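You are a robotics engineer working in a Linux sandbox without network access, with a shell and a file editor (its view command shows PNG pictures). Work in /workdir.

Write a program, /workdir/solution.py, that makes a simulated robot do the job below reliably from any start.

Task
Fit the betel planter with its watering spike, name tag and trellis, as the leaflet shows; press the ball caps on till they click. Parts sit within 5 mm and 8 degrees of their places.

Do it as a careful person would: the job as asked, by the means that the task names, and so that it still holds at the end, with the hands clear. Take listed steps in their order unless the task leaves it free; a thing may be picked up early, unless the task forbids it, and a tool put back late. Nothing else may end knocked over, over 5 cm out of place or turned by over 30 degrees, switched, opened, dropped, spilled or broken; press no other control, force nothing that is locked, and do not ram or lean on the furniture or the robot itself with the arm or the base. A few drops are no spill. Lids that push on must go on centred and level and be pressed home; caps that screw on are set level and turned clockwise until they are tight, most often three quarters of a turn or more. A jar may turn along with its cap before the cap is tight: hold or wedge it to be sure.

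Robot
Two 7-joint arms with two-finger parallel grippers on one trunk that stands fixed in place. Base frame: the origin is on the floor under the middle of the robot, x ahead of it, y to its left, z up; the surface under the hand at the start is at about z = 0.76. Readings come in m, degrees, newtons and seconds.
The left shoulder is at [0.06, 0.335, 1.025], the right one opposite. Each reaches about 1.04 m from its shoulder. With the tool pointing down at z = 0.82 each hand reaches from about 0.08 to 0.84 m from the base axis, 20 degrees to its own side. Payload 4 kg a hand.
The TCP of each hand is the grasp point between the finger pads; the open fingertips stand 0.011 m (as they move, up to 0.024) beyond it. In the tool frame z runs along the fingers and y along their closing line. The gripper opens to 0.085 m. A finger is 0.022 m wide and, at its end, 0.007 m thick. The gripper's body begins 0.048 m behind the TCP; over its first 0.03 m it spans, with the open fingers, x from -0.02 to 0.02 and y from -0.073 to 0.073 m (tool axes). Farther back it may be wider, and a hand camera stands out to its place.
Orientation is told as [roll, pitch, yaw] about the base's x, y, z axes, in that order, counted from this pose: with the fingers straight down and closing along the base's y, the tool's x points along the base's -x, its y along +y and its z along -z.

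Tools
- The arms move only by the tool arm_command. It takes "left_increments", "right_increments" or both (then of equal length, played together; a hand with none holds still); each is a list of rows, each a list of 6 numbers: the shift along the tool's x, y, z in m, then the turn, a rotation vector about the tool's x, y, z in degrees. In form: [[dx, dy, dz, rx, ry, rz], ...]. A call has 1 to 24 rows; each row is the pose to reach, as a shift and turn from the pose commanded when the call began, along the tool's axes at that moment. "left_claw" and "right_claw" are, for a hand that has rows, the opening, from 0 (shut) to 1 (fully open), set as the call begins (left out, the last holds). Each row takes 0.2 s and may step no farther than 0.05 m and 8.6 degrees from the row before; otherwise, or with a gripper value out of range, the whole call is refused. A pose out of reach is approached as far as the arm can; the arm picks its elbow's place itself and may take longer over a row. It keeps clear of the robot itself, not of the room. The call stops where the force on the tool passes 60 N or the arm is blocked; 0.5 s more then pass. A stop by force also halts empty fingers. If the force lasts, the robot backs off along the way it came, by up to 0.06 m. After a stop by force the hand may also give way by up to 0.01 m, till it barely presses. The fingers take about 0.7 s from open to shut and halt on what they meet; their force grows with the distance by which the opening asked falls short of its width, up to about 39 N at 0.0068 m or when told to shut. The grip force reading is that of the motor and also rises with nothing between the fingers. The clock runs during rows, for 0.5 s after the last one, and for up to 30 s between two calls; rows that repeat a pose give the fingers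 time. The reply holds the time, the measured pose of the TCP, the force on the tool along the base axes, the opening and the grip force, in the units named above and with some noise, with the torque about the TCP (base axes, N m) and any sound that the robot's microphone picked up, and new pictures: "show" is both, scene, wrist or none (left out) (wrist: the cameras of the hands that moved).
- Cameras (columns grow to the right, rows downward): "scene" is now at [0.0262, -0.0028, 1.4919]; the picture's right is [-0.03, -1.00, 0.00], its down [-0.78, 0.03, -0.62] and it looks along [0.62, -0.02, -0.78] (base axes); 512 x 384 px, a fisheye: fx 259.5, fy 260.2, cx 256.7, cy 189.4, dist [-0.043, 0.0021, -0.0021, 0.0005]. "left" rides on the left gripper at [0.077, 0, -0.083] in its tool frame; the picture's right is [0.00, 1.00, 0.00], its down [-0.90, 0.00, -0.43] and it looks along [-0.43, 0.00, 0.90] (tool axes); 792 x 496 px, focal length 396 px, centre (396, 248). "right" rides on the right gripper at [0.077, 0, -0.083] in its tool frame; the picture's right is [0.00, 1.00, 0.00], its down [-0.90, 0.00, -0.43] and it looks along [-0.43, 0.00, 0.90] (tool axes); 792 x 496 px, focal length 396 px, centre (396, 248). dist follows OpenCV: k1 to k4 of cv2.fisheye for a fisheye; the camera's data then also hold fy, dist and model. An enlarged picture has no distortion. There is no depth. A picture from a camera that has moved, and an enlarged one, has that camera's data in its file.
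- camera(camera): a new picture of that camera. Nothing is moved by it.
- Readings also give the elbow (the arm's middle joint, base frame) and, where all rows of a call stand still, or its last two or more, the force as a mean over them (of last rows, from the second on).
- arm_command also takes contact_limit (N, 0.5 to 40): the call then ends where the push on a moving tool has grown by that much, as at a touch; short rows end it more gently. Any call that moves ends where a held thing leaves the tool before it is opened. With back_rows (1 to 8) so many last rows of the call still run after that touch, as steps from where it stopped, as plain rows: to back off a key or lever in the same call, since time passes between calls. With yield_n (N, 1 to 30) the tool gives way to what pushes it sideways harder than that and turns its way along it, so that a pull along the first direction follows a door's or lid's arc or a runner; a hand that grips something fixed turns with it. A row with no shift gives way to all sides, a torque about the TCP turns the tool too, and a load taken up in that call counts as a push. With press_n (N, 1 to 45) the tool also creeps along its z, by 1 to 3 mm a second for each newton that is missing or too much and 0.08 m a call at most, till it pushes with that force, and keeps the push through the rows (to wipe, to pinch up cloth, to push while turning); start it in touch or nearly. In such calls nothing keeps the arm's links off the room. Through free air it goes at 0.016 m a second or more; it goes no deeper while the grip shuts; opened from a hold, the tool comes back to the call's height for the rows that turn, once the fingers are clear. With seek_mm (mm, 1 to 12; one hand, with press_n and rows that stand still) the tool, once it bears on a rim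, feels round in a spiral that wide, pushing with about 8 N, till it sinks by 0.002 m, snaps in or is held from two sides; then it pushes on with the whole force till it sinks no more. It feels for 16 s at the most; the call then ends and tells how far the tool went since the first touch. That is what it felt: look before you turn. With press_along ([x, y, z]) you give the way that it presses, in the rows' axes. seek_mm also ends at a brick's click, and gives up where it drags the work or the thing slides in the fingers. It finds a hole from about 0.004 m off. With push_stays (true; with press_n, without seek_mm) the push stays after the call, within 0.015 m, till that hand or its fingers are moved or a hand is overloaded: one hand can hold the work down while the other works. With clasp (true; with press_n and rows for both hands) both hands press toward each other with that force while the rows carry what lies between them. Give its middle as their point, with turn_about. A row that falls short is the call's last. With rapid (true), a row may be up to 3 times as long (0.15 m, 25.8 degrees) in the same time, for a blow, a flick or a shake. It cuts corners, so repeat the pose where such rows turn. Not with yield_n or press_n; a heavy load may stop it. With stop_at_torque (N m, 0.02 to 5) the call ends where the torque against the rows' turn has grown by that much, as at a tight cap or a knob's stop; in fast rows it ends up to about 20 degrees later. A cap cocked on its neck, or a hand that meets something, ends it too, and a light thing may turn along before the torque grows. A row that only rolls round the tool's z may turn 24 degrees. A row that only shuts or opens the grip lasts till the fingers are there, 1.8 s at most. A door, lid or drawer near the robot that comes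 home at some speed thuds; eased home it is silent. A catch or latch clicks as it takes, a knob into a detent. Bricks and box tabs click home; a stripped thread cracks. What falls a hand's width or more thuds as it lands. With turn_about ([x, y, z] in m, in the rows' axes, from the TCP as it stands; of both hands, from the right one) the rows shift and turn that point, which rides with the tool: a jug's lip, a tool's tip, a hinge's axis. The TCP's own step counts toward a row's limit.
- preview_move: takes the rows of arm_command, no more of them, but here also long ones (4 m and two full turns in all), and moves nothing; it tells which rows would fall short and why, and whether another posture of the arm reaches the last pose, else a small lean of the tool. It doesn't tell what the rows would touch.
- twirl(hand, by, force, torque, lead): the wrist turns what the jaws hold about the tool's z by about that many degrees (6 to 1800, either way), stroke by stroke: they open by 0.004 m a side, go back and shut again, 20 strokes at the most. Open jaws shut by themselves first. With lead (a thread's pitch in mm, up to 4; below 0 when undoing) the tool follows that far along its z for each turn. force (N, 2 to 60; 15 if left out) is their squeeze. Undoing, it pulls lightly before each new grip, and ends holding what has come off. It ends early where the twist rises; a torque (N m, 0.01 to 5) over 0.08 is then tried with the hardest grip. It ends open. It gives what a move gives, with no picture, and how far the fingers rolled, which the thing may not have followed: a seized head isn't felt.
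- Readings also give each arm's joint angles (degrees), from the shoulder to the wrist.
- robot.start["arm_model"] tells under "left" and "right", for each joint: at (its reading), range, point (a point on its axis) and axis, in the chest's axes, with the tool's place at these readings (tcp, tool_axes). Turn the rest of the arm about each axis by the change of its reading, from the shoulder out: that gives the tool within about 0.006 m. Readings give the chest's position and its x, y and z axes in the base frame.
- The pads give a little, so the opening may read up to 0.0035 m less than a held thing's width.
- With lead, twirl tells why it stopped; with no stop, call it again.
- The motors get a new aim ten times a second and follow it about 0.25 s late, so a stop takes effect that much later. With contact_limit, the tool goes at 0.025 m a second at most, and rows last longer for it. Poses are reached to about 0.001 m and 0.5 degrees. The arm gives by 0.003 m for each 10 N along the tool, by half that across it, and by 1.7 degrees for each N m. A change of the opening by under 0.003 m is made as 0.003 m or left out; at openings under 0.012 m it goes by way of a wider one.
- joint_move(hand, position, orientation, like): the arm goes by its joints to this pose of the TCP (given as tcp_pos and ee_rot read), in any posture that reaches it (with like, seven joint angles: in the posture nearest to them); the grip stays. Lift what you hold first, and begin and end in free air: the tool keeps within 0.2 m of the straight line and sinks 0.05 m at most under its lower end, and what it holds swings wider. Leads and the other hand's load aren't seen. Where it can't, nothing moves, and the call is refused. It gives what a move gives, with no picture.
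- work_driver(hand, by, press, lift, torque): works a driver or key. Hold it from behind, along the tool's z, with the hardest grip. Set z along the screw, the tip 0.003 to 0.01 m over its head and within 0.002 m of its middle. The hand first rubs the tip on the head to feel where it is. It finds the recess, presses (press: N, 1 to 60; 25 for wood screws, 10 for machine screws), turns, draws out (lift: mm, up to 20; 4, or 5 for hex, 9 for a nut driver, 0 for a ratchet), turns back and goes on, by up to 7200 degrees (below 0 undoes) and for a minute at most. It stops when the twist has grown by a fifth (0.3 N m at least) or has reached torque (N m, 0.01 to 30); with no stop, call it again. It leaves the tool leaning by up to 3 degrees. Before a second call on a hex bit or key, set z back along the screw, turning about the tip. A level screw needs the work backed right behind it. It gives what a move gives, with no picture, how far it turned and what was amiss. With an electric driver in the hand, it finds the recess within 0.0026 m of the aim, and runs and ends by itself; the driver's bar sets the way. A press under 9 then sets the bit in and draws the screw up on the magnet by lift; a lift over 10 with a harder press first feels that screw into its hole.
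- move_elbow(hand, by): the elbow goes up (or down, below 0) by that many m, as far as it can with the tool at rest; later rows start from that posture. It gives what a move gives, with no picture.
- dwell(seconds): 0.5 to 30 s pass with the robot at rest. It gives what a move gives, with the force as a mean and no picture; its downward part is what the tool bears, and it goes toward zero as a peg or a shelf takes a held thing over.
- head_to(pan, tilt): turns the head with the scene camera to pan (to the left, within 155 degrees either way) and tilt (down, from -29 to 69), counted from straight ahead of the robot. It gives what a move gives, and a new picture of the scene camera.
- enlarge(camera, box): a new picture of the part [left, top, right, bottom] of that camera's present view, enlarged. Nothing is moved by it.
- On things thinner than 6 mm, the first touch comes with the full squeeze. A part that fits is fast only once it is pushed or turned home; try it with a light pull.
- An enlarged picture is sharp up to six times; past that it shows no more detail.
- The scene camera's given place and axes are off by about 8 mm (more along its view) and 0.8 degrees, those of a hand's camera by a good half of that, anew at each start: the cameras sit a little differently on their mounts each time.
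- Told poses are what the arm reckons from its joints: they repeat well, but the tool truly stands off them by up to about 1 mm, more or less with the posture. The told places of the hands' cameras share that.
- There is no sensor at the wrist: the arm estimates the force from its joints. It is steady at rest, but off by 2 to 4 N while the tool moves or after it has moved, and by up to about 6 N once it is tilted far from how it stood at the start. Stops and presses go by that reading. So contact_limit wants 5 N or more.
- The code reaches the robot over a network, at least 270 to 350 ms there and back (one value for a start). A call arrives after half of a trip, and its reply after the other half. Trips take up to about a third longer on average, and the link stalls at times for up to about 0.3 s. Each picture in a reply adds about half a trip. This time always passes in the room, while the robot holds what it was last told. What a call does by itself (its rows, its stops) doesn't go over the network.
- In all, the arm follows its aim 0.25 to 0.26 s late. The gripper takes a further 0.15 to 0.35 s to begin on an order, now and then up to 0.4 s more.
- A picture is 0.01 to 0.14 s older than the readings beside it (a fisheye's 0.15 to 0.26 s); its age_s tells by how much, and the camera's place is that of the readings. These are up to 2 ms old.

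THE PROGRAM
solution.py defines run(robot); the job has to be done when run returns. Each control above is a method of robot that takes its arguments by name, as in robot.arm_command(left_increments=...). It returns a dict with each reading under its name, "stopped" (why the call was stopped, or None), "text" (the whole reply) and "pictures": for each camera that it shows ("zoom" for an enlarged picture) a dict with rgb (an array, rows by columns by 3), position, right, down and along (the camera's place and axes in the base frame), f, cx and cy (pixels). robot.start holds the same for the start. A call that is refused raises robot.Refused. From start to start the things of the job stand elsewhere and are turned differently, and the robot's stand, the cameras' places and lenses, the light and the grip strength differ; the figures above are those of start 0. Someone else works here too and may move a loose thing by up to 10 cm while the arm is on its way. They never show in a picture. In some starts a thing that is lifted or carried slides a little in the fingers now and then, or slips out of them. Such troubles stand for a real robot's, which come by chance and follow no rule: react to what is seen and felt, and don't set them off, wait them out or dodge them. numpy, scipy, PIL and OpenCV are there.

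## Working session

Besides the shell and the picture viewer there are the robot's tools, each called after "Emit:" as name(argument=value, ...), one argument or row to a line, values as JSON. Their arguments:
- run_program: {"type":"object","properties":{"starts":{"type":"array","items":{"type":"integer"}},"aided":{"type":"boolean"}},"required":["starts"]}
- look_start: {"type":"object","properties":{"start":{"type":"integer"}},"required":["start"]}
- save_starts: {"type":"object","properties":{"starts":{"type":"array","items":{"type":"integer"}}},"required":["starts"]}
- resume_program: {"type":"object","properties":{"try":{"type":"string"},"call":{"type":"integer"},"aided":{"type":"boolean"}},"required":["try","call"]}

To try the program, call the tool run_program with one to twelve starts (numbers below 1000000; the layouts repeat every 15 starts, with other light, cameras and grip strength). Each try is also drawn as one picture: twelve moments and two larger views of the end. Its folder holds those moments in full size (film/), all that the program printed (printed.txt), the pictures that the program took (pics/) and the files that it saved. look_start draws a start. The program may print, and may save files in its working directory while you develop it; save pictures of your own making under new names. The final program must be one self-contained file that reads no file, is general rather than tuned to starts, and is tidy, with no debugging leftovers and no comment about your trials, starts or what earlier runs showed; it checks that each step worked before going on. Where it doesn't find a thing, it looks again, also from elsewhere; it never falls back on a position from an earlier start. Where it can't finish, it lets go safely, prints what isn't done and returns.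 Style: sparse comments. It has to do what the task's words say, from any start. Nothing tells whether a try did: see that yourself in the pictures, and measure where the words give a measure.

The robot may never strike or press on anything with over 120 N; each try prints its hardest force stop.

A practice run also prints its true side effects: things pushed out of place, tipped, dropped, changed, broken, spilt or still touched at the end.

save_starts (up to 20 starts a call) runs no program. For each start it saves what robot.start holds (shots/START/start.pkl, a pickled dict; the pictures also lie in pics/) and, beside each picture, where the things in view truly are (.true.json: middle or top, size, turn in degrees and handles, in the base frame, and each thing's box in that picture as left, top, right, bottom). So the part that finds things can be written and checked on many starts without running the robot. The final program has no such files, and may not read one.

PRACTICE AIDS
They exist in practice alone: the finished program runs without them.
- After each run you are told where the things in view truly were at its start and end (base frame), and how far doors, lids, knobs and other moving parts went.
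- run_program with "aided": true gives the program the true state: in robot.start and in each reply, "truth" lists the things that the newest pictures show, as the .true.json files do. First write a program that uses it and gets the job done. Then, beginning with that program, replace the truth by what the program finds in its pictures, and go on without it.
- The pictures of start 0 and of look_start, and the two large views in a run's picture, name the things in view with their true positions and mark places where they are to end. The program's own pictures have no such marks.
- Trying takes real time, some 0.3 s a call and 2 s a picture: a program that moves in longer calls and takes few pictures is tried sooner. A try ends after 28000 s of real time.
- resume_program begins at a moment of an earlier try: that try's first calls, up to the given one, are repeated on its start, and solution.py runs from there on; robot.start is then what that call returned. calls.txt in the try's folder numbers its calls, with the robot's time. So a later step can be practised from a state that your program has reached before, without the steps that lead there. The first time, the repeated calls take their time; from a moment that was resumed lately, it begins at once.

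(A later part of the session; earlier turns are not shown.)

View /tmp/s.png

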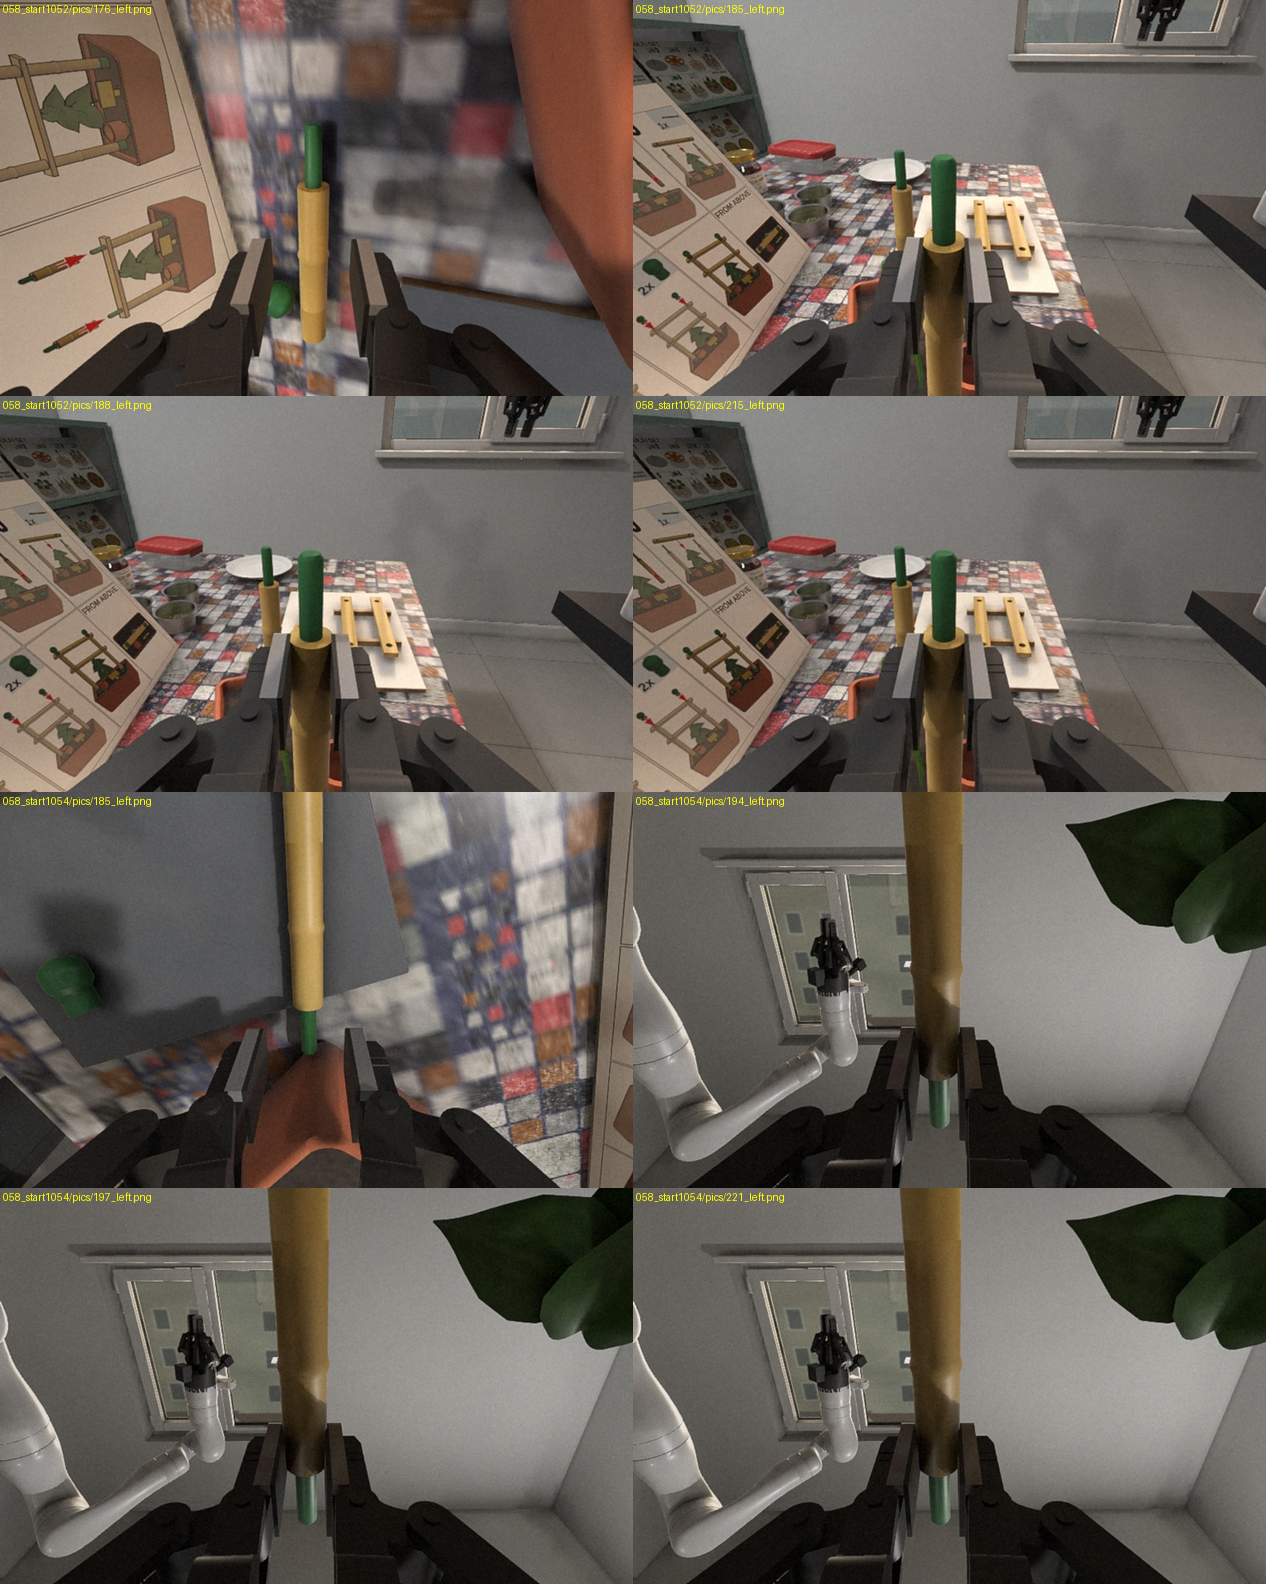

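```bash
cd /workdir && python dev/mont.py /tmp/s.png 3 0.55 0 runs/058_start1059/pics/{080,089,091,093,099,105,108,110,119,123,125,130,135,139,145}_right.png; sed -n 40,124p runs/058_start1059/calls.txt | tr '\n' ';'; cat src/d_arm.py
```

```text
40 112.8 s arm_command;41 113.2 s camera;42 115.1 s arm_command;43 115.5 s camera;44 119.7 s joint_move;45 123.5 s joint_move;46 127.4 s joint_move;47 127.8 s camera;48 131.2 s joint_move;49 134.4 s joint_move;50 134.9 s camera;51 137.5 s joint_move;52 140.0 s joint_move;53 140.4 s camera;54 145.4 s arm_command;55 149.1 s joint_move;56 152.8 s joint_move;57 153.2 s camera;58 155.4 s arm_command;59 155.8 s camera;60 157.8 s arm_command;61 158.2 s camera;62 161.8 s arm_command;63 164.0 s arm_command;64 165.9 s arm_command;65 169.5 s joint_move;66 172.8 s joint_move;67 175.9 s joint_move;68 176.3 s camera;69 178.6 s arm_command;70 179.0 s camera;71 181.1 s arm_command;72 181.5 s camera;73 182.8 s arm_command;74 186.3 s arm_command;75 187.8 s arm_command;76 189.5 s arm_command;77 189.8 s camera;78 200.1 s arm_command;79 203.8 s joint_move;80 207.0 s joint_move;81 210.2 s joint_move;82 210.7 s camera;83 212.7 s arm_command;84 213.1 s camera;85 215.1 s arm_command;86 215.5 s camera;87 219.1 s arm_command;88 220.6 s arm_command;89 222.5 s arm_command;90 224.9 s joint_move;91 226.8 s arm_command;92 229.0 s joint_move;93 231.2 s joint_move;94 231.6 s camera;95 234.7 s joint_move;96 237.5 s joint_move;97 237.9 s camera;98 242.3 s joint_move;99 242.7 s camera;100 277.1 s joint_move;101 281.2 s joint_move;102 285.6 s joint_move;103 286.1 s camera;104 289.3 s joint_move;105 292.4 s joint_move;106 295.5 s joint_move;107 295.9 s camera;108 298.6 s joint_move;109 301.2 s joint_move;110 303.7 s joint_move;111 304.2 s camera;112 307.2 s joint_move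;113 309.6 s joint_move;114 311.9 s joint_move;115 315.1 s joint_move;116 315.6 s camera;117 318.2 s joint_move;118 320.6 s joint_move;119 321.0 s camera;120 325.0 s joint_move;121 325.4 s camera;122 358.4 s joint_move;123 360.2 s joint_move;124 362.2 s joint_move;# ---------------------------------------------------------------- the arms

FULLY_OPEN = 0.085
BRUSH = -2 * MM  # room that is accepted as a last resort


def ways(poses, backs, ups):
    """For each pose: itself drawn back along the tool by each of backs, then raised by each of ups."""
    return np.stack([poses @ offset(z=-b / MM) for b in backs] + [shifted(poses, UP * u) for u in ups], 1)


class Hold:
    """A part between the pads: grip is its pose in the hand as last seen, anchor as it was known best."""

    def __init__(self, kind, grip, width):
        self.kind, self.grip, self.anchor, self.width = kind, grip, grip, width

    def part(self, hand):
        return Thing(self.kind, hand @ self.grip)


class Chain:
    """One arm's joints, evaluated for many postures at once."""

    SEEDS = np.radians([[0, 30, -30, 85, 10, 65, roll] for roll in (-110, 0, 110)]
                       + [[0, 50, -30, 90, 30, -50, roll] for roll in (-90, 90)]
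                       + [[0, 60, -70, 90, *wrist, roll] for wrist in ((100, 60), (-80, -60)) for roll in (-90, 90)])

    def __init__(self, start, name):
        model, chest = start['arm_model'][name], frame(start['chest position'], np.array(start['chest axes']).T)
        self.side = 1 if name == 'left' else -1
        self.at, (self.low, self.high) = np.radians(model['at']), np.radians(model['range']).T
        self.point, self.axis = apply(chest, model['point']), unit(np.array(model['axis']) @ chest[:3, :3].T)
        self.tool = chest @ frame(model['tcp'], Rotation.from_matrix(np.array(model['tool_axes']).T).as_matrix())
        self.wrist = apply(inv(self.tool), self.point[5])
        self.span = norm(self.point[3] - self.point[1]) + norm(self.point[5] - self.point[3])
        self.skew = cross(np.eye(3)[None], self.axis[:, None])

    def forward(self, q):
        """The tool's poses, and each joint's point and axis."""
        R, t, points, axes = np.tile(np.eye(3), (len(q), 1, 1)), np.zeros((len(q), 3)), [], []
        for a, point, axis, K in zip((q - self.at).T[..., None, None], self.point, self.axis, self.skew):
            points.append(R @ point + t)
            axes.append(R @ axis)
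            R = R @ (np.eye(3) + np.sin(a) * K + (1 - np.cos(a)) * (K @ K))
            t = points[-1] - R @ point
        T = np.tile(np.eye(4), (len(q), 1, 1))
        T[:, :3, :3], T[:, :3, 3] = R, t
        return T @ self.tool, np.stack(points, 1), np.stack(axes, 1)

    def solve(self, goals, q, steps, comfort=0.0):
        """Postures for the goals from q on, and their degrees to spare (below zero if out of reach).

        With comfort, the spare joint is used to keep off the joints' ends and the elbow up.
        """
        for i in range(steps + 1):
            T, P, A = self.forward(q)
            e = np.c_[goals[:, :3, 3] - T[:, :3, 3], 0.3 * rotvec(goals[:, :3, :3] @ T[:, :3, :3].swapaxes(1, 2))]
            spare = np.minimum(q - self.low, self.high - q)
            if i == steps:
                spare[:, 3] = np.minimum(spare[:, 3], q[:, 3] - 0.3)
                return q, np.where(norm(e) < MM, spare.min(1) / DEG, -90)
            J = np.concatenate([cross(A, T[:, None, :3, 3] - P), 0.3 * A], 2).swapaxes(1, 2)
            weighted = np.clip(spare / 0.15, 0.03, 1)[..., None] * J.swapaxes(1, 2)
            inverse = weighted @ np.linalg.inv(J @ weighted + 3e-4 * np.eye(6))
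            dq = inverse @ (e / np.maximum(norm(e) / 0.15, 1)[:, None])[..., None]
            if comfort and i < steps - 4:
                wish = np.exp((self.low - q) / 0.3) - np.exp((q - self.high) / 0.3)
                wish[:, :3] += cross(A[:, :3], P[:, 3:4] - P[:, :3]) @ [0, 0.3 * self.side, 0.6]
                dq += comfort * (np.eye(7) - inverse @ J) @ wish[..., None]
            q = np.clip(q + dq[..., 0].clip(-0.5, 0.5), self.low, self.high)

    def within_reach(self, goals):
        return norm(goals[..., :3, :3] @ self.wrist + goals[..., :3, 3] - self.point[1]) < self.span

    def by_head(self, q):
        """True for postures with the elbow swung in toward the head."""
        return self.forward(q)[1][:, 3, 1] * self.side < 0.08

    def easiest(self, goals):
        n = len(self.SEEDS)
        q, spare = self.solve(np.repeat(goals, n, 0), np.tile(self.SEEDS, (len(goals), 1)), 26, 0.4)
        strain = np.abs(q - self.SEEDS[1]) @ [2, 2, 2, 0, 5, 2, 1] - np.minimum(spare, 22) + 15 * self.by_head(q)
        return q.reshape(-1, n, 7)[np.arange(len(goals)), strain.reshape(-1, n).argmin(1)]


class Arm:
    def __init__(self, robot, name, world):
        self.robot, self.name, self.world, self.reply = robot, name, world, robot.start
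        self.chain, self.aim = Chain(robot.start, name), self.pose
        self.camera = Camera(robot.start['pictures'][name], self.pose)
        self.hold, self.sounds = None, ''

    @property
    def pose(self):
        R = Rotation.from_euler('xyz', self.reply[self.name + '_ee_rot'], degrees=True).as_matrix()
        return frame(self.reply[self.name + '_tcp_pos'], R @ FINGERS_DOWN)

    @property
    def q(self):
        return np.radians(self.reply[self.name + '_joint angles'])

    @property
    def gap(self):
        return float(np.clip(self.reply[self.name + '_finger_gap'], 0, FULLY_OPEN))

    def view_from(self, hand, picture=None):
        view = View(self.camera, hand, self.gap, picture)
        if self.hold:
            view.held = [self.hold.part(hand)]
        return view

    def call(self, control, **arguments):
        try:
            reply = getattr(self.robot, control)(**arguments)
        except self.robot.Refused as refusal:
            raise NoWay(f'{control} was refused: {refusal}') from refusal
        self.sounds += ''.join(line for line in reply['text'].splitlines() if 'heard' in line)
        return reply

    def command(self, rows, **options):
        self.reply = self.call('arm_command', **{self.name + '_increments': rows}, **options)

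    def look(self):
        picture = self.call('camera', camera=self.name)['pictures'][self.name]
        return self.view_from(told_pose(picture) @ inv(self.camera.on_hand), picture)

    def jaws(self, gap):
        self.command([[0] * 6], **{self.name + '_claw': float(min(gap / FULLY_OPEN, 1))})

    def press_down(self, force):
        self.command([[0] * 6] * 7, press_n=force, press_along=(-self.pose[2, :3]).tolist())
        self.aim = self.pose
        return self.reply['stopped']

    def line(self, *goals, step=0.03, **options):
        """Straight moves through the goals; returns why they were stopped, if they were."""
        poses = []
        for a, b in zip((self.aim, *goals), goals):
            n = 1 + int(max(norm(b[:3, 3] - a[:3, 3]) / step, angle(a, b) / 5))
            turned = rotvec(a[:3, :3].T @ b[:3, :3])
            poses += [frame(a[:3, 3] + s * (b - a)[:3, 3], a[:3, :3] @ turn(s * turned)) for s in np.arange(1, n + 1) / n]
        for i in range(0, len(poses), 24):
            moves = inv(self.aim) @ np.array(poses[i:i + 24])
            self.command(np.c_[moves[:, :3, 3], rotvec(moves[:, :3, :3]) / DEG].tolist(), **options)
            self.aim = poses[i:i + 24][-1]
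            stopped = self.reply['stopped'] or ('out of reach' in self.reply['text'] and 'out of reach')
            if stopped:
                log('stopped', stopped[:60], (self.pose - self.aim)[:3, 3] / MM, self.reply[self.name + '_force'])  #dev
                self.aim = self.pose
                return stopped
        return None

    def move(self, *goals, **options):
        stopped = self.line(*goals, **options)
        if stopped:
            raise Failed(f'the {self.name} arm was stopped: {stopped}')

    @property
    def balls(self):
        load = [self.hold.part(np.eye(4)).surface] if self.hold else []
        return np.vstack([hand_balls(self.gap), *(np.c_[P, np.full(len(P), MM)] for P in load)])

    def forearm_room(self, q):
        joints = self.chain.forward(q)[1]
        P = joints[:, 3:4] + (joints[:, 5:6] - joints[:, 3:4]) * np.linspace(0, 1, 6)[:, None]
        return clearance(P, 0.06, self.world.things, self.world.table).min(1)

    def postures(self, ways, room):
        """Cost and joint angles for working along each way: a row of nearby poses with that much room."""
        cost, q = np.full(len(ways), np.inf), np.zeros((len(ways), 7))
        free, n = np.flatnonzero((room > BRUSH) & self.chain.within_reach(ways).all(1)), ways.shape[1]
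        if len(free):
            q[free] = self.chain.easiest(ways[free, 0])
            along, spare = self.chain.solve(ways[free].reshape(-1, 4, 4), np.repeat(q[free], n, 0), 10, 0.2)
            spare = np.where(self.forearm_room(along) > 0.01, spare, -90).reshape(-1, n).min(1)
            cramped = (np.maximum(10 - room[free] / MM, 0) / 7) ** 2 + 9 * (room[free] < 0.8 * MM)
            strained = (np.maximum(30 - spare, 0) / 18) ** 2 + 4 * self.chain.by_head(q[free])
            cost[free] = np.where(spare > 3, cramped + strained, np.inf)
        return cost, q

    def posture(self, goal, near):
        return self.chain.solve(goal[None], near[None], 12, 0.2)[0][0]

    def hops(self, a, b, stride):
        """Postures from a to b, so close together that the tool goes nearly straight between them."""
        start, middle, end = self.chain.forward(np.linspace(a, b, 3))[0][:, :3, 3]
        bulge = norm(middle - (start + end) / 2)
        return np.linspace(a, b, 2 + int(max(np.abs(b - a).max() / (stride * DEG), np.sqrt(bulge / 0.02))))[1:]

    def travel(self, goal, q):
        """Goes by the joints to the pose goal in posture q, by a way that touches nothing."""
        for margin, stride in ((0.025, 70), (0.014, 30), (0.006, 15)):
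            corners = self.route(q, margin)
            if corners is None:
                continue
            way = np.vstack([self.hops(a, b, stride) for a, b in zip(corners, corners[1:])])
            log('travel', self.name, round(margin / MM), len(corners) - 1, len(way), ((q - self.q) / DEG).round(), (q / DEG).round())  #dev
            try:
                for pose, posture in zip([*self.chain.forward(way)[0][:-1], goal], way):
                    self.hop(pose, posture)
                return
            except NoWay:
                log('REFUSED', (self.q / DEG).round(), (posture / DEG).round())  #dev
                if np.abs(q - self.q).max() < 20 * DEG:
                    return self.move(goal)
        raise NoWay(f'the {self.name} arm has no free way')

    def hop(self, goal, q):
        self.reply = self.call('joint_move', hand=self.name, position=goal[:3, 3].tolist(),
                               orientation=roll_pitch_yaw(goal[:3, :3] @ FINGERS_DOWN), like=(q / DEG).tolist())
        self.aim = self.pose if self.reply['stopped'] else goal
        if np.abs(self.q - q).max() > 12 * DEG: log('POSTURE OFF', ((self.q - q) / DEG).round(), (q / DEG).round())  #dev
        if self.reply['stopped']:
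            raise Failed(f'the {self.name} arm was stopped: {self.reply["stopped"]}')

    def route(self, goal, margin):
        """The postures at the corners of the shortest way to the posture goal that keeps this margin, if any."""
        ends, balls = np.array([self.q, goal]), self.balls

        def room(q):
            T = self.chain.forward(q)[0]
            return np.minimum(self.world.room(T, balls), self.forearm_room(q)), T[:, :3, 3]

        def free(a, b):
            free_room, places = room(np.linspace(a, b, 3 + int(np.abs(b - a).max() / (1.5 * DEG))))
            needed = np.minimum(end_room - 2 * MM + 0.2 * norm(places[:, None] - end_places), margin).min(1)
            over_table = not self.hold or places[:, 0].min() > min(end_places[:, 0].min(), 0.5) - 0.08
            return over_table and (free_room > needed).all()

        end_room, end_places = room(ends)
        if free(*ends):
            return ends
        lifts = [(x, 0, z) for z in (0, 0.05, 0.1, 0.17, 0.25, 0.33) for x in (0, -0.09, -0.2)]
        mids = np.repeat(np.vstack([np.linspace(*ends, 4), self.chain.SEEDS[:3]]), len(lifts), 0)
        goals = shifted(self.chain.forward(mids)[0], np.tile(lifts, (7, 1)))
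        backed = ways(self.chain.forward(ends)[0], (0.05, 0.1, 0.16), ()).reshape(-1, 4, 4)
        vias, spare = self.chain.solve(np.vstack([goals, backed]), np.vstack([mids, np.repeat(ends, 3, 0)]), 12, 0.2)
        via_room, places = room(vias)
        nodes = np.vstack([ends, vias[(spare > 0) & (via_room > 0.01) & (places[:, 0] > 0.25) & ~self.chain.by_head(vias)]])
        length = np.abs(nodes[:, None] - nodes).max(2) + 0.2 * norm(nodes[:, None] - nodes) + 0.2
        is_free = functools.cache(lambda a, b: free(nodes[a], nodes[b]))
        while True:
            total, after = dijkstra(length, indices=1, return_predecessors=True)
            if np.isinf(total[0]) or is_free.cache_info().currsize > 400:
                return None
            path = [0]
            while path[-1] != 1:
                path.append(after[path[-1]])
            blocked = next((leg for leg in zip(path, path[1:]) if not is_free(*sorted(leg))), None)
            if blocked is None:
                return nodes[path]
            length[blocked] = length[blocked[::-1]] = np.inf

    def visit(self, goals, penalty=0.0):
        """Travels to the best of the poses that it can get to; False if there is none."""
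        goals = np.array(goals)
        cost, q = self.postures(goals[:, None], self.world.room(goals, self.balls) - 0.012)
        cost += penalty + 0.2 * np.abs(q - self.q).max(1)
        for i in np.argsort(cost)[:3]:
            if np.isfinite(cost[i]):
                with contextlib.suppress(NoWay):
                    self.travel(goals[i], q[i])
                    return True
        return False
```

View /tmp/s.png

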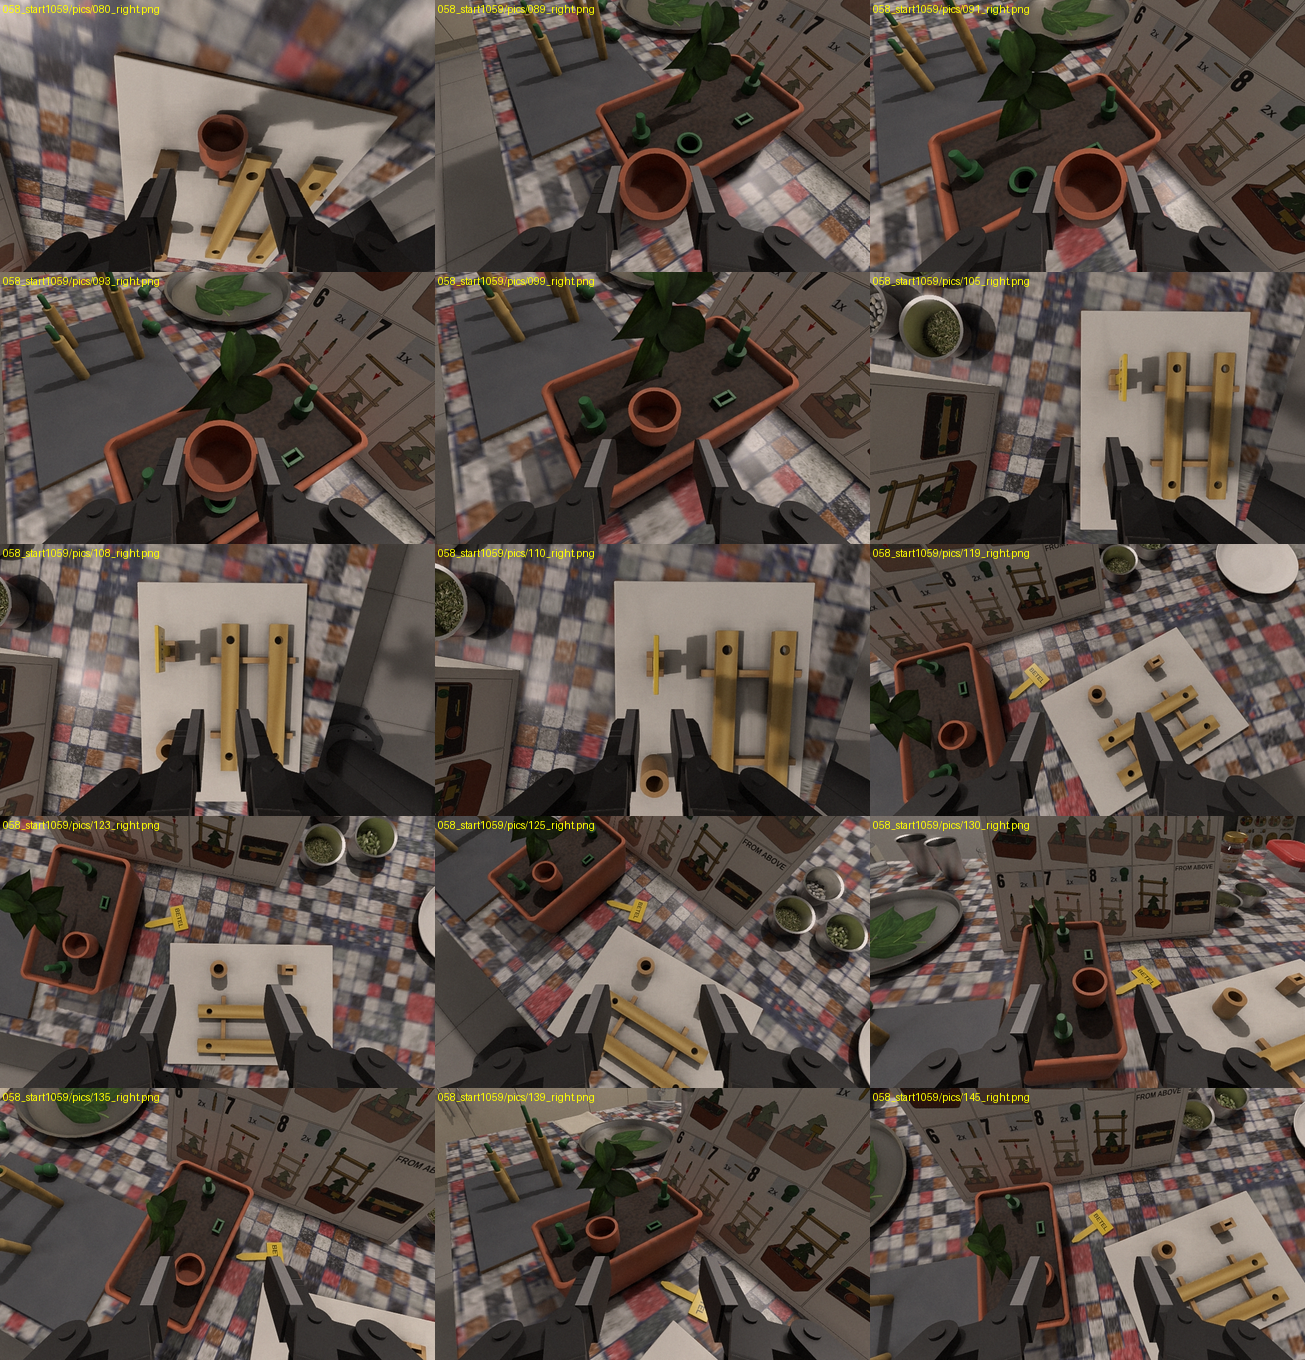

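```bash
cd /workdir && cat dev/load.py dev/offline.py | head -70; cat dev/dropplan.py; cat dev/dropstat.py; sed -n 96,218p src/b_shapes.py
```

```text
import glob,pickle,time,sys
import numpy as np
from PIL import Image
np.set_printoptions(precision=2,suppress=True,linewidth=170)
def log(*a): pass
exec(compile(''.join(open(f).read() for f in sorted(glob.glob('/workdir/src/[a-y]_*.py'))),'src','exec'))
def pose_of(r,h): return frame(r[h+'_tcp_pos'],Rotation.from_euler('xyz',r[h+'_ee_rot'],degrees=True).as_matrix()@FINGERS_DOWN)
def pack(ims,out,W=1600):
    x=y=hm=0; pos=[]
    for i in ims:
        if x+i.shape[1]>W: x=0;y+=hm;hm=0
        pos.append((x,y)); x+=i.shape[1]+4; hm=max(hm,i.shape[0]+4)
    M=np.zeros((y+hm,W,3),'u1')
    for i,(x,y) in zip(ims,pos): M[y:y+i.shape[0],x:x+i.shape[1]]=i[:,:W-x]
    Image.fromarray(M).save(out)
def survey(path):
    log=pickle.load(open(path,'rb')); cams={h:Camera(log[0]['pictures'][h],pose_of(log[0],h)) for h in('left','right')}
    views=[View(cams[h],told_pose(r['pictures'][h])@inv(cams[h].on_hand),r[h+'_finger_gap'],r['pictures'][h]) for r in log for h in cams if h in r['pictures']]
    truth={}
    for r in log:
        for t in r['truth']: truth[(t['name'],tuple(t['centre']))]=t
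    return cams,views,list(truth.values())
NAMES={'betel planter':'planter','long cane':'long cane','short cane':'short cane','rung':'rung','watering spike':'spike','name tag':'tag','ball cap':'cap','rung board':'rack'}
def true_things(truth):
    out=[]
    for t in truth:
        k=NAMES.get(t['name'])
        if not k: continue
        R=turn(UP*t['yaw']*DEG)@turn(EY*t['tilt']*DEG); c=np.array(t['centre'])
        if k in('planter','rack'): T=frame([c[0],c[1],t['foot_top_z'][0]],R)
        else: T=frame(c-R@SHAPES[k].centre,R)
        out.append(Thing(k,T)); out[-1].tilt=t['tilt']
        if k=='planter': out.append(Thing('plant',T)); out[-1].tilt=0
    return out
def dataset(pat='runs/014_start*/log.pkl'):
    M=pickle.load(open('/workdir/dev/mounts.pkl','rb'))
    for f in sorted(glob.glob(pat)):
        cams,views,truth=survey(f)
        for h in cams: cams[h].mount=M[f][h]
        for c in cams.values(): c.white=white_balance([v for v in views if v.camera is c])
        yield f,cams,views,true_things(truth)

def draw(view,things,others=None,scale=1,box=None):
    im=view.rgb; o=np.zeros(2)
    if box is not None:
        c=view.project(box[0][None])[0]; r=int(box[1]*view.f/norm(box[0]-view.eye)); o=np.round(c-r).astype(int)
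        im=cv2.warpAffine(im,np.float32([[1,0,-o[0]],[0,1,-o[1]]]),(2*r,2*r)); scale=box[2]/(2*r)
    im=cv2.resize(im,None,fx=scale,fy=scale,interpolation=cv2.INTER_CUBIC)
    im=(255*(im/255.)**0.75).astype('u1')
    for t in things:
        P,a,c=view.outline(t,[x for x in (things if others is None else others) if x is not t])
        for u in (view.project(P)-o+0.5)*scale-0.5:
            cv2.circle(im,(int(round(u[0])),int(round(u[1]))),1 if scale>1.5 else 0,(0,255,255) if t.kind!='rack' else (255,0,255),-1)
    return im
import os,json,warnings; warnings.simplefilter('ignore')
exec(open('/workdir/dev/load.py').read())
class Mock:
    class Refused(Exception): pass
    def __init__(s,n): s.start=pickle.load(open(f'/workdir/shots/{n}/start.pkl','rb'))
def setq(arm,q):
    T=arm.chain.forward(q[None])[0][0]; arm.reply=dict(arm.reply); arm.reply[arm.name+'_joint angles']=list(q/DEG); arm.reply[arm.name+'_tcp_pos']=T[:3,3]
    arm.reply[arm.name+'_ee_rot']=Rotation.from_matrix(T[:3,:3]@FINGERS_DOWN).as_euler('xyz',degrees=True); arm.aim=T
Arm.hop=lambda s,goal,q:setq(s,q)
def _line(s,*goals,**k):
    for g in goals: setq(s,s.posture(g,s.q))
Arm.line=_line
def _jaws(s,g): s.reply=dict(s.reply); s.reply[s.name+'_finger_gap']=g
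Arm.jaws=_jaws
def build(n):
    truth={}
exec(open('/workdir/dev/offline.py').read().split("\nif __name__")[0])
_s=open('/workdir/dev/dropset.py').read().split("\nif __name__")[0].split('\n',1)[1]
exec(open('/workdir/dev/shots.py').read().split("if __name__")[0].split("load.py').read())")[1]); exec(_s)
def scene(d,first):
    m=Mock(0); m.start=pickle.load(open(d['run']+'/start.pkl','rb')); job=Job(m); w=job.world; w.table=d['table']; w.keep_out={}
    for k,p in d['before']:
        t=Thing(k,p)
        if k in PARTS:
            if any(k==k2 and np.allclose(p,p2) for k2,p2 in first): w.loose.append(t)
        elif k in('leaflet','clutter'): w.keep_out[k]=t
        else: w.fixed[k]=t
    for a in job.arms: setq(a,np.radians([-58,1,-13,95,1,78,-10]))
    planter=w.fixed['planter']
    far_first = sorted(PEGS, key=lambda x: -x * planter.pose[0, 0])
    lower = [Seat('long cane', 25, (planter, (x, 0, 115))) for x in far_first]
    joints = [(seat.part, (0, 0, 143)) for seat in lower]
    upper = [Seat('short cane', 25, joint) for joint in joints]
    tips = [(seat.part, (0, 0, 89)) for seat in upper]
    job.seats = [Seat('spike', 35, (planter, (*SOCKET, 80))), Seat('tag', 40.5, (planter, (*SLOT, 80.5))),*lower, Seat('rung', 33, *joints), *upper, Seat('rung', 19, *tips),*(Seat('cap', 11, tip) for tip in tips)]
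    mine=[s for s in job.seats if s.kind==d['kind']]; left=sum(p.kind==d['kind'] for p in w.loose)
    seat=mine[0] if left else mine[-1]
    for s in job.seats[:job.seats.index(seat)]: s.part.pose=s.pose; w.mounted.append(s.part)
    if d['kind']=='short cane' or d['kind']=='cap': pass
    return job,seat
def refind(d,job):
    views=[view_of(d['run'],s)[0] for s in d['shots']]
    w=World(); w.table=d['table']; w.fixed=job.world.fixed; w.loose=[Thing(k,p) for k,p in d['before'] if k in PARTS]
    return w.find(d['kind'],views,1)
def cases():
    first={}
    for d in samples():
        first.setdefault(d['run'],d['before'])
        if d['true'] and d['true']['centre'][2]>.7: yield d,first[d['run']]
_r=Arm.route
def route(s,goal,margin):
    r=_r(s,goal,margin)
    if r is None and margin<.01:
        T=s.chain.forward(np.array([s.q,goal]))[0]; B=s.balls
        per=[{t.kind:round(float(clearance(apply(h,B[:,:3]),B[:,3],[t],0).min()/MM),1) for t in s.world.things if clearance(apply(h,B[:,:3]),B[:,3],[t],0).min()<.02} for h in T]
        print('   noroute',bool(s.hold),(s.q/DEG).round(),(goal/DEG).round(),T[:,:3,3].round(2).tolist(),per)
    return r
Arm.route=route
if __name__=='__main__':
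    a=sys.argv[1:]
    for i,(d,first) in enumerate(cases()):
        if (a[0] in '01' and i%2!=int(a[0])) or (a[0] not in '01' and d['name'] not in a): continue
        job,seat=scene(d,first); w=job.world; t0=time.time()
        f=refind(d,job)
        if not f or norm(f[0].centre-d['true']['centre'])>.012: print(d['name'],d['kind'],'NOT FOUND',flush=True); continue
        others=[p for p in w.loose if p.kind==seat.kind]
        for p in others: p.kind='other'
        w.loose.append(f[0])
        try: msg=sim(job,seat)
        except Failed as e: msg='FAILED '+str(e)
        print(d['name'],d['kind'],d['true']['tilt'],msg,f'T{time.time()-t0:.0f}',flush=True)
import glob,pickle,re,sys,numpy as np
def load(p):
    S=[]
    with open(p,'rb') as f:
        while True:
            try: S.append(pickle.load(f))
            except EOFError: return S
for run in sorted(glob.glob('runs/0[2-9]*_start*')):
    try: L=open(run+'/log.txt').read().splitlines(); C={c[0]:c for c in load(run+'/calls.pkl')}
    except Exception: continue
    for i,l in enumerate(L):
        if 'DROPPED' in l:
            n=int(l[1:].split()[0]); g=max(j for j in range(i) if '] gap' in L[j]); ng=int(L[g][1:].split()[0]); p=max(j for j in range(i) if 'PLAN' in L[j])
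            hand='left' if ' left ' in L[p] else 'right'
            a,b=C[ng][3],C[n][3]
            nxt=next((x for x in L[i:i+14] if 'find' in x),'')
            print(run[5:],L[p].split('PLAN')[1][:11],'calls',n-ng,'dt %.0f'%(b['time']-a['time']),'moved',np.round((np.array(b[hand+'_tcp_pos'])-a[hand+'_tcp_pos'])*1000),'|',nxt[12:70])
        self.radius = radius

    def beside(self, P):
        return np.abs(norm(P[:, :2]) - self.radius + self.WIDTH / 2) - self.WIDTH / 2

    def distance(self, P):
        d = np.c_[self.beside(P), P[:, 2] - self.HEIGHT] - 2.5 * MM
        return norm(np.maximum(d, 0)) + np.minimum(d.max(1), 0)

    def cast(self, eye, rays, shrink):
        t = (self.HEIGHT - eye[2]) / np.minimum(rays[:, 2], -1e-3)
        return np.where(self.beside(eye + rays * t[:, None]) < -shrink, t, np.inf), np.full(len(rays), OTHER)


def rod(colour, z0, z1, size, x=0, y=0):
    return colour, z0, z1, size, size, x, y


def hole(z, size, x=0, y=0):
    return rod(HOLE, z - 0.05, z + 0.05, size, x, y)


def pin(z0, z1, x=0):
    return rod(GREEN, z0, z1 - 2, 4.5, x), (GREEN, z1 - 2, z1, 4.5, 3.5, x, 0)


PARTS = {'rung': 2, 'long cane': 2, 'short cane': 2, 'tag': 1, 'spike': 1, 'cap': 2}
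SOCKET, SLOT, PEGS, TAG_HOLDER = (-36, -30), (34, -34), (-75, 75), (60, 65)
STAND_PEGS = (-85, 60), (0, 60), (-85, -30), (0, -30)
SHAPES = {
    'planter': Shape(
        (CLAY, 0, 74, (96, 51), (103, 57)), rod(OTHER, 74, 75, (98, 52)),
        *(rod(CLAY, 74, 82, (105, 4), 0, y) for y in (-56, 56)), *(rod(CLAY, 74, 82, (3.5, 52), x) for x in (-101.5, 101.5)),
        *(piece for x in PEGS for piece in (rod(GREEN, 75, 90, 9, x), *pin(90, 115, x))),
        rod(GREEN, 75, 80, 12.6, *SOCKET), hole(80, 8.6, *SOCKET),
        rod(GREEN, 75, 80.5, (9.5, 5.5), *SLOT), hole(80.5, (6.5, 2.5), *SLOT)),
    'plant': Shape(
        rod(OTHER, 75, 100, 4, 2, 22), rod(OTHER, 100, 152, (30, 12), -10, 14), rod(OTHER, 104, 168, (9, 7), 29, 13),
        (OTHER, 152, 168, (26, 10.5), (20, 9), -4, 16), rod(OTHER, 168, 176, (22, 7.5), 7, 17),
        rod(OTHER, 176, 183, (16, 6), 4, 18.5), rod(OTHER, 183, 188, (6, 3), -1, 19)),
    'rack': Shape(
        rod(OTHER, 0, 8, (150, 110)), *(rod(WOOD, 8, 18, (4, 55), x, -40) for x in (-50, 50)),
        rod(WOOD, 8, 45, 14.7, -60, 65), hole(45, 8.7, -60, 65), rod(WOOD, 8, 38, (12.5, 8.3), *TAG_HOLDER)),
    'stand': Shape(rod(OTHER, 0, 8, (150, 110)), *(rod(OTHER, 8, 30, 4.5, *xy) for xy in STAND_PEGS)),
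    'leaflet': Shape(rod(OTHER, 0, 320, (30, 230), 25)),
    'clutter': Shape(rod(OTHER, 0, 230, (150, 800), 150)),
    'unknown': Shape(rod(OTHER, 0, 210, (400, 800), 400)),
    'spike': Shape((CLAY, 0, 11.5, 3.8, 7.8), rod(CLAY, 11.5, 32, 7.8), (CLAY, 32, 44, 7.8, 18), rod(CLAY, 44, 68, 18),
                   hole(68, 14.8)),
    'tag': Shape((YELLOW, 0, 8, (1.5, 1.8), (6, 1.8)), rod(YELLOW, 8, 52, (6, 1.8)), rod(YELLOW, 52, 78, (22.8, 1.8))),
    'long cane': Shape(rod(BAMBOO, 0, 110, 8.5), *pin(110, 143)),
    'short cane': Shape(rod(BAMBOO, 0, 70, 8.5), *pin(70, 89)),
    'rung': Shape(rod(BAMBOO, 0, 8, (95, 11)), *(hole(z, 5.4, x) for z in (0, 8) for x in PEGS)),
    'cap': Shape(rod(GREEN, 0, 12, 8.5), (GREEN, 12, 16, 8.5, 11.3), rod(GREEN, 16, 25.5, 11.3),
                 (GREEN, 25.5, 31, 11.3, 4.5), hole(0, 5.2)),
}

# Per kind: its main colour, and the ways it can rest as (roll, tilt, the yaws to try).
LOOKS = {
    'planter': (CLAY, [(0, 0, range(0, 360, 8))]),
    'rack': (WOOD, [(0, 0, range(0, 360, 6))]),
    'spike': (CLAY, [(0, 0, [0]), (0, 73, range(0, 360, 20)), (0, 180, [0])]),
    'tag': (YELLOW, [(0, 0, range(0, 180, 12)), (90, 0, range(0, 360, 15)), (0, 68, range(0, 360, 15)),
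                     (0, 90, range(0, 360, 15)), (0, 180, range(0, 180, 15))]),
    'long cane': (BAMBOO, [(0, 0, [0]), (0, 90, range(0, 360, 8))]),
    'short cane': (BAMBOO, [(0, 0, [0]), (0, 90, range(0, 360, 12))]),
    'rung': (BAMBOO, [(0, 0, range(0, 180, 6)), (90, 0, range(0, 180, 6)), (180, 0, [])]),
    'cap': (GREEN, [(0, 0, [0]), (0, 96, range(0, 360, 30)), (0, 80, []), (0, 141, range(0, 360, 45)), (0, 180, [0])]),
}


@functools.cache
def resting_axes(roll, tilt, yaw):
    return Rotation.from_euler('xyz', [roll, tilt, yaw], degrees=True).as_matrix()


def turns(kind):
    """The turns that leave a part as it is."""
    poses = np.array([spin(a) for a in range(0, 360, 15 if SHAPES[kind].round.all() else 180)])
    return np.vstack([poses, poses @ offset(z=8) @ spin(180, EX)]) if kind == 'rung' else poses


class Thing:
    def __init__(self, kind, pose, shape=None):
        self.kind, self.shape, self.pose, self.sure, self.close_ups = kind, shape or SHAPES[kind], pose, True, []

    @property
    def centre(self):
        return apply(self.pose, self.shape.centre)

    @property
    def surface(self):
        return apply(self.pose, self.shape.edges(EX, 8 * MM)[0])

    def turn_by(self, vector, pivot):
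        self.pose = frame(pivot, turn(vector)) @ frame(-pivot) @ self.pose

    def settled(self):
        """Copies of it in each of the resting attitudes that it is near."""
        pose, copies = self.pose, []
        if self.shape.round.all():
            pose = pose @ spin(np.arctan2(-pose[2, 1], -pose[2, 0]) / DEG)
        for roll, tilt in {(roll * sign, tilt) for roll, tilt, _ in LOOKS[self.kind][1] for sign in (1, -1)}:
            up = pose[:3, :3] @ resting_axes(roll, tilt, 0)[2]
            if up[2] > np.cos(25 * DEG):
                copies.append(Thing(self.kind, self.pose))
                copies[-1].turn_by(cross(up, UP), self.centre)
        return copies


def cast(things, eye, rays, shrink):
    depth, colour = np.full(len(rays), np.inf), np.full(len(rays), OTHER)
    for thing in things:
        to = thing.centre - eye
        near = np.flatnonzero(to @ to - np.maximum(rays @ to, 0) ** 2 < thing.shape.radius ** 2)
        if len(near):
            R = thing.pose[:3, :3]
            t, c = thing.shape.cast((eye - thing.pose[:3, 3]) @ R, rays[near] @ R, shrink[near])
            first = t < depth[near]
            depth[near[first]], colour[near[first]] = t[first], c[first]
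    return depth, colour
```

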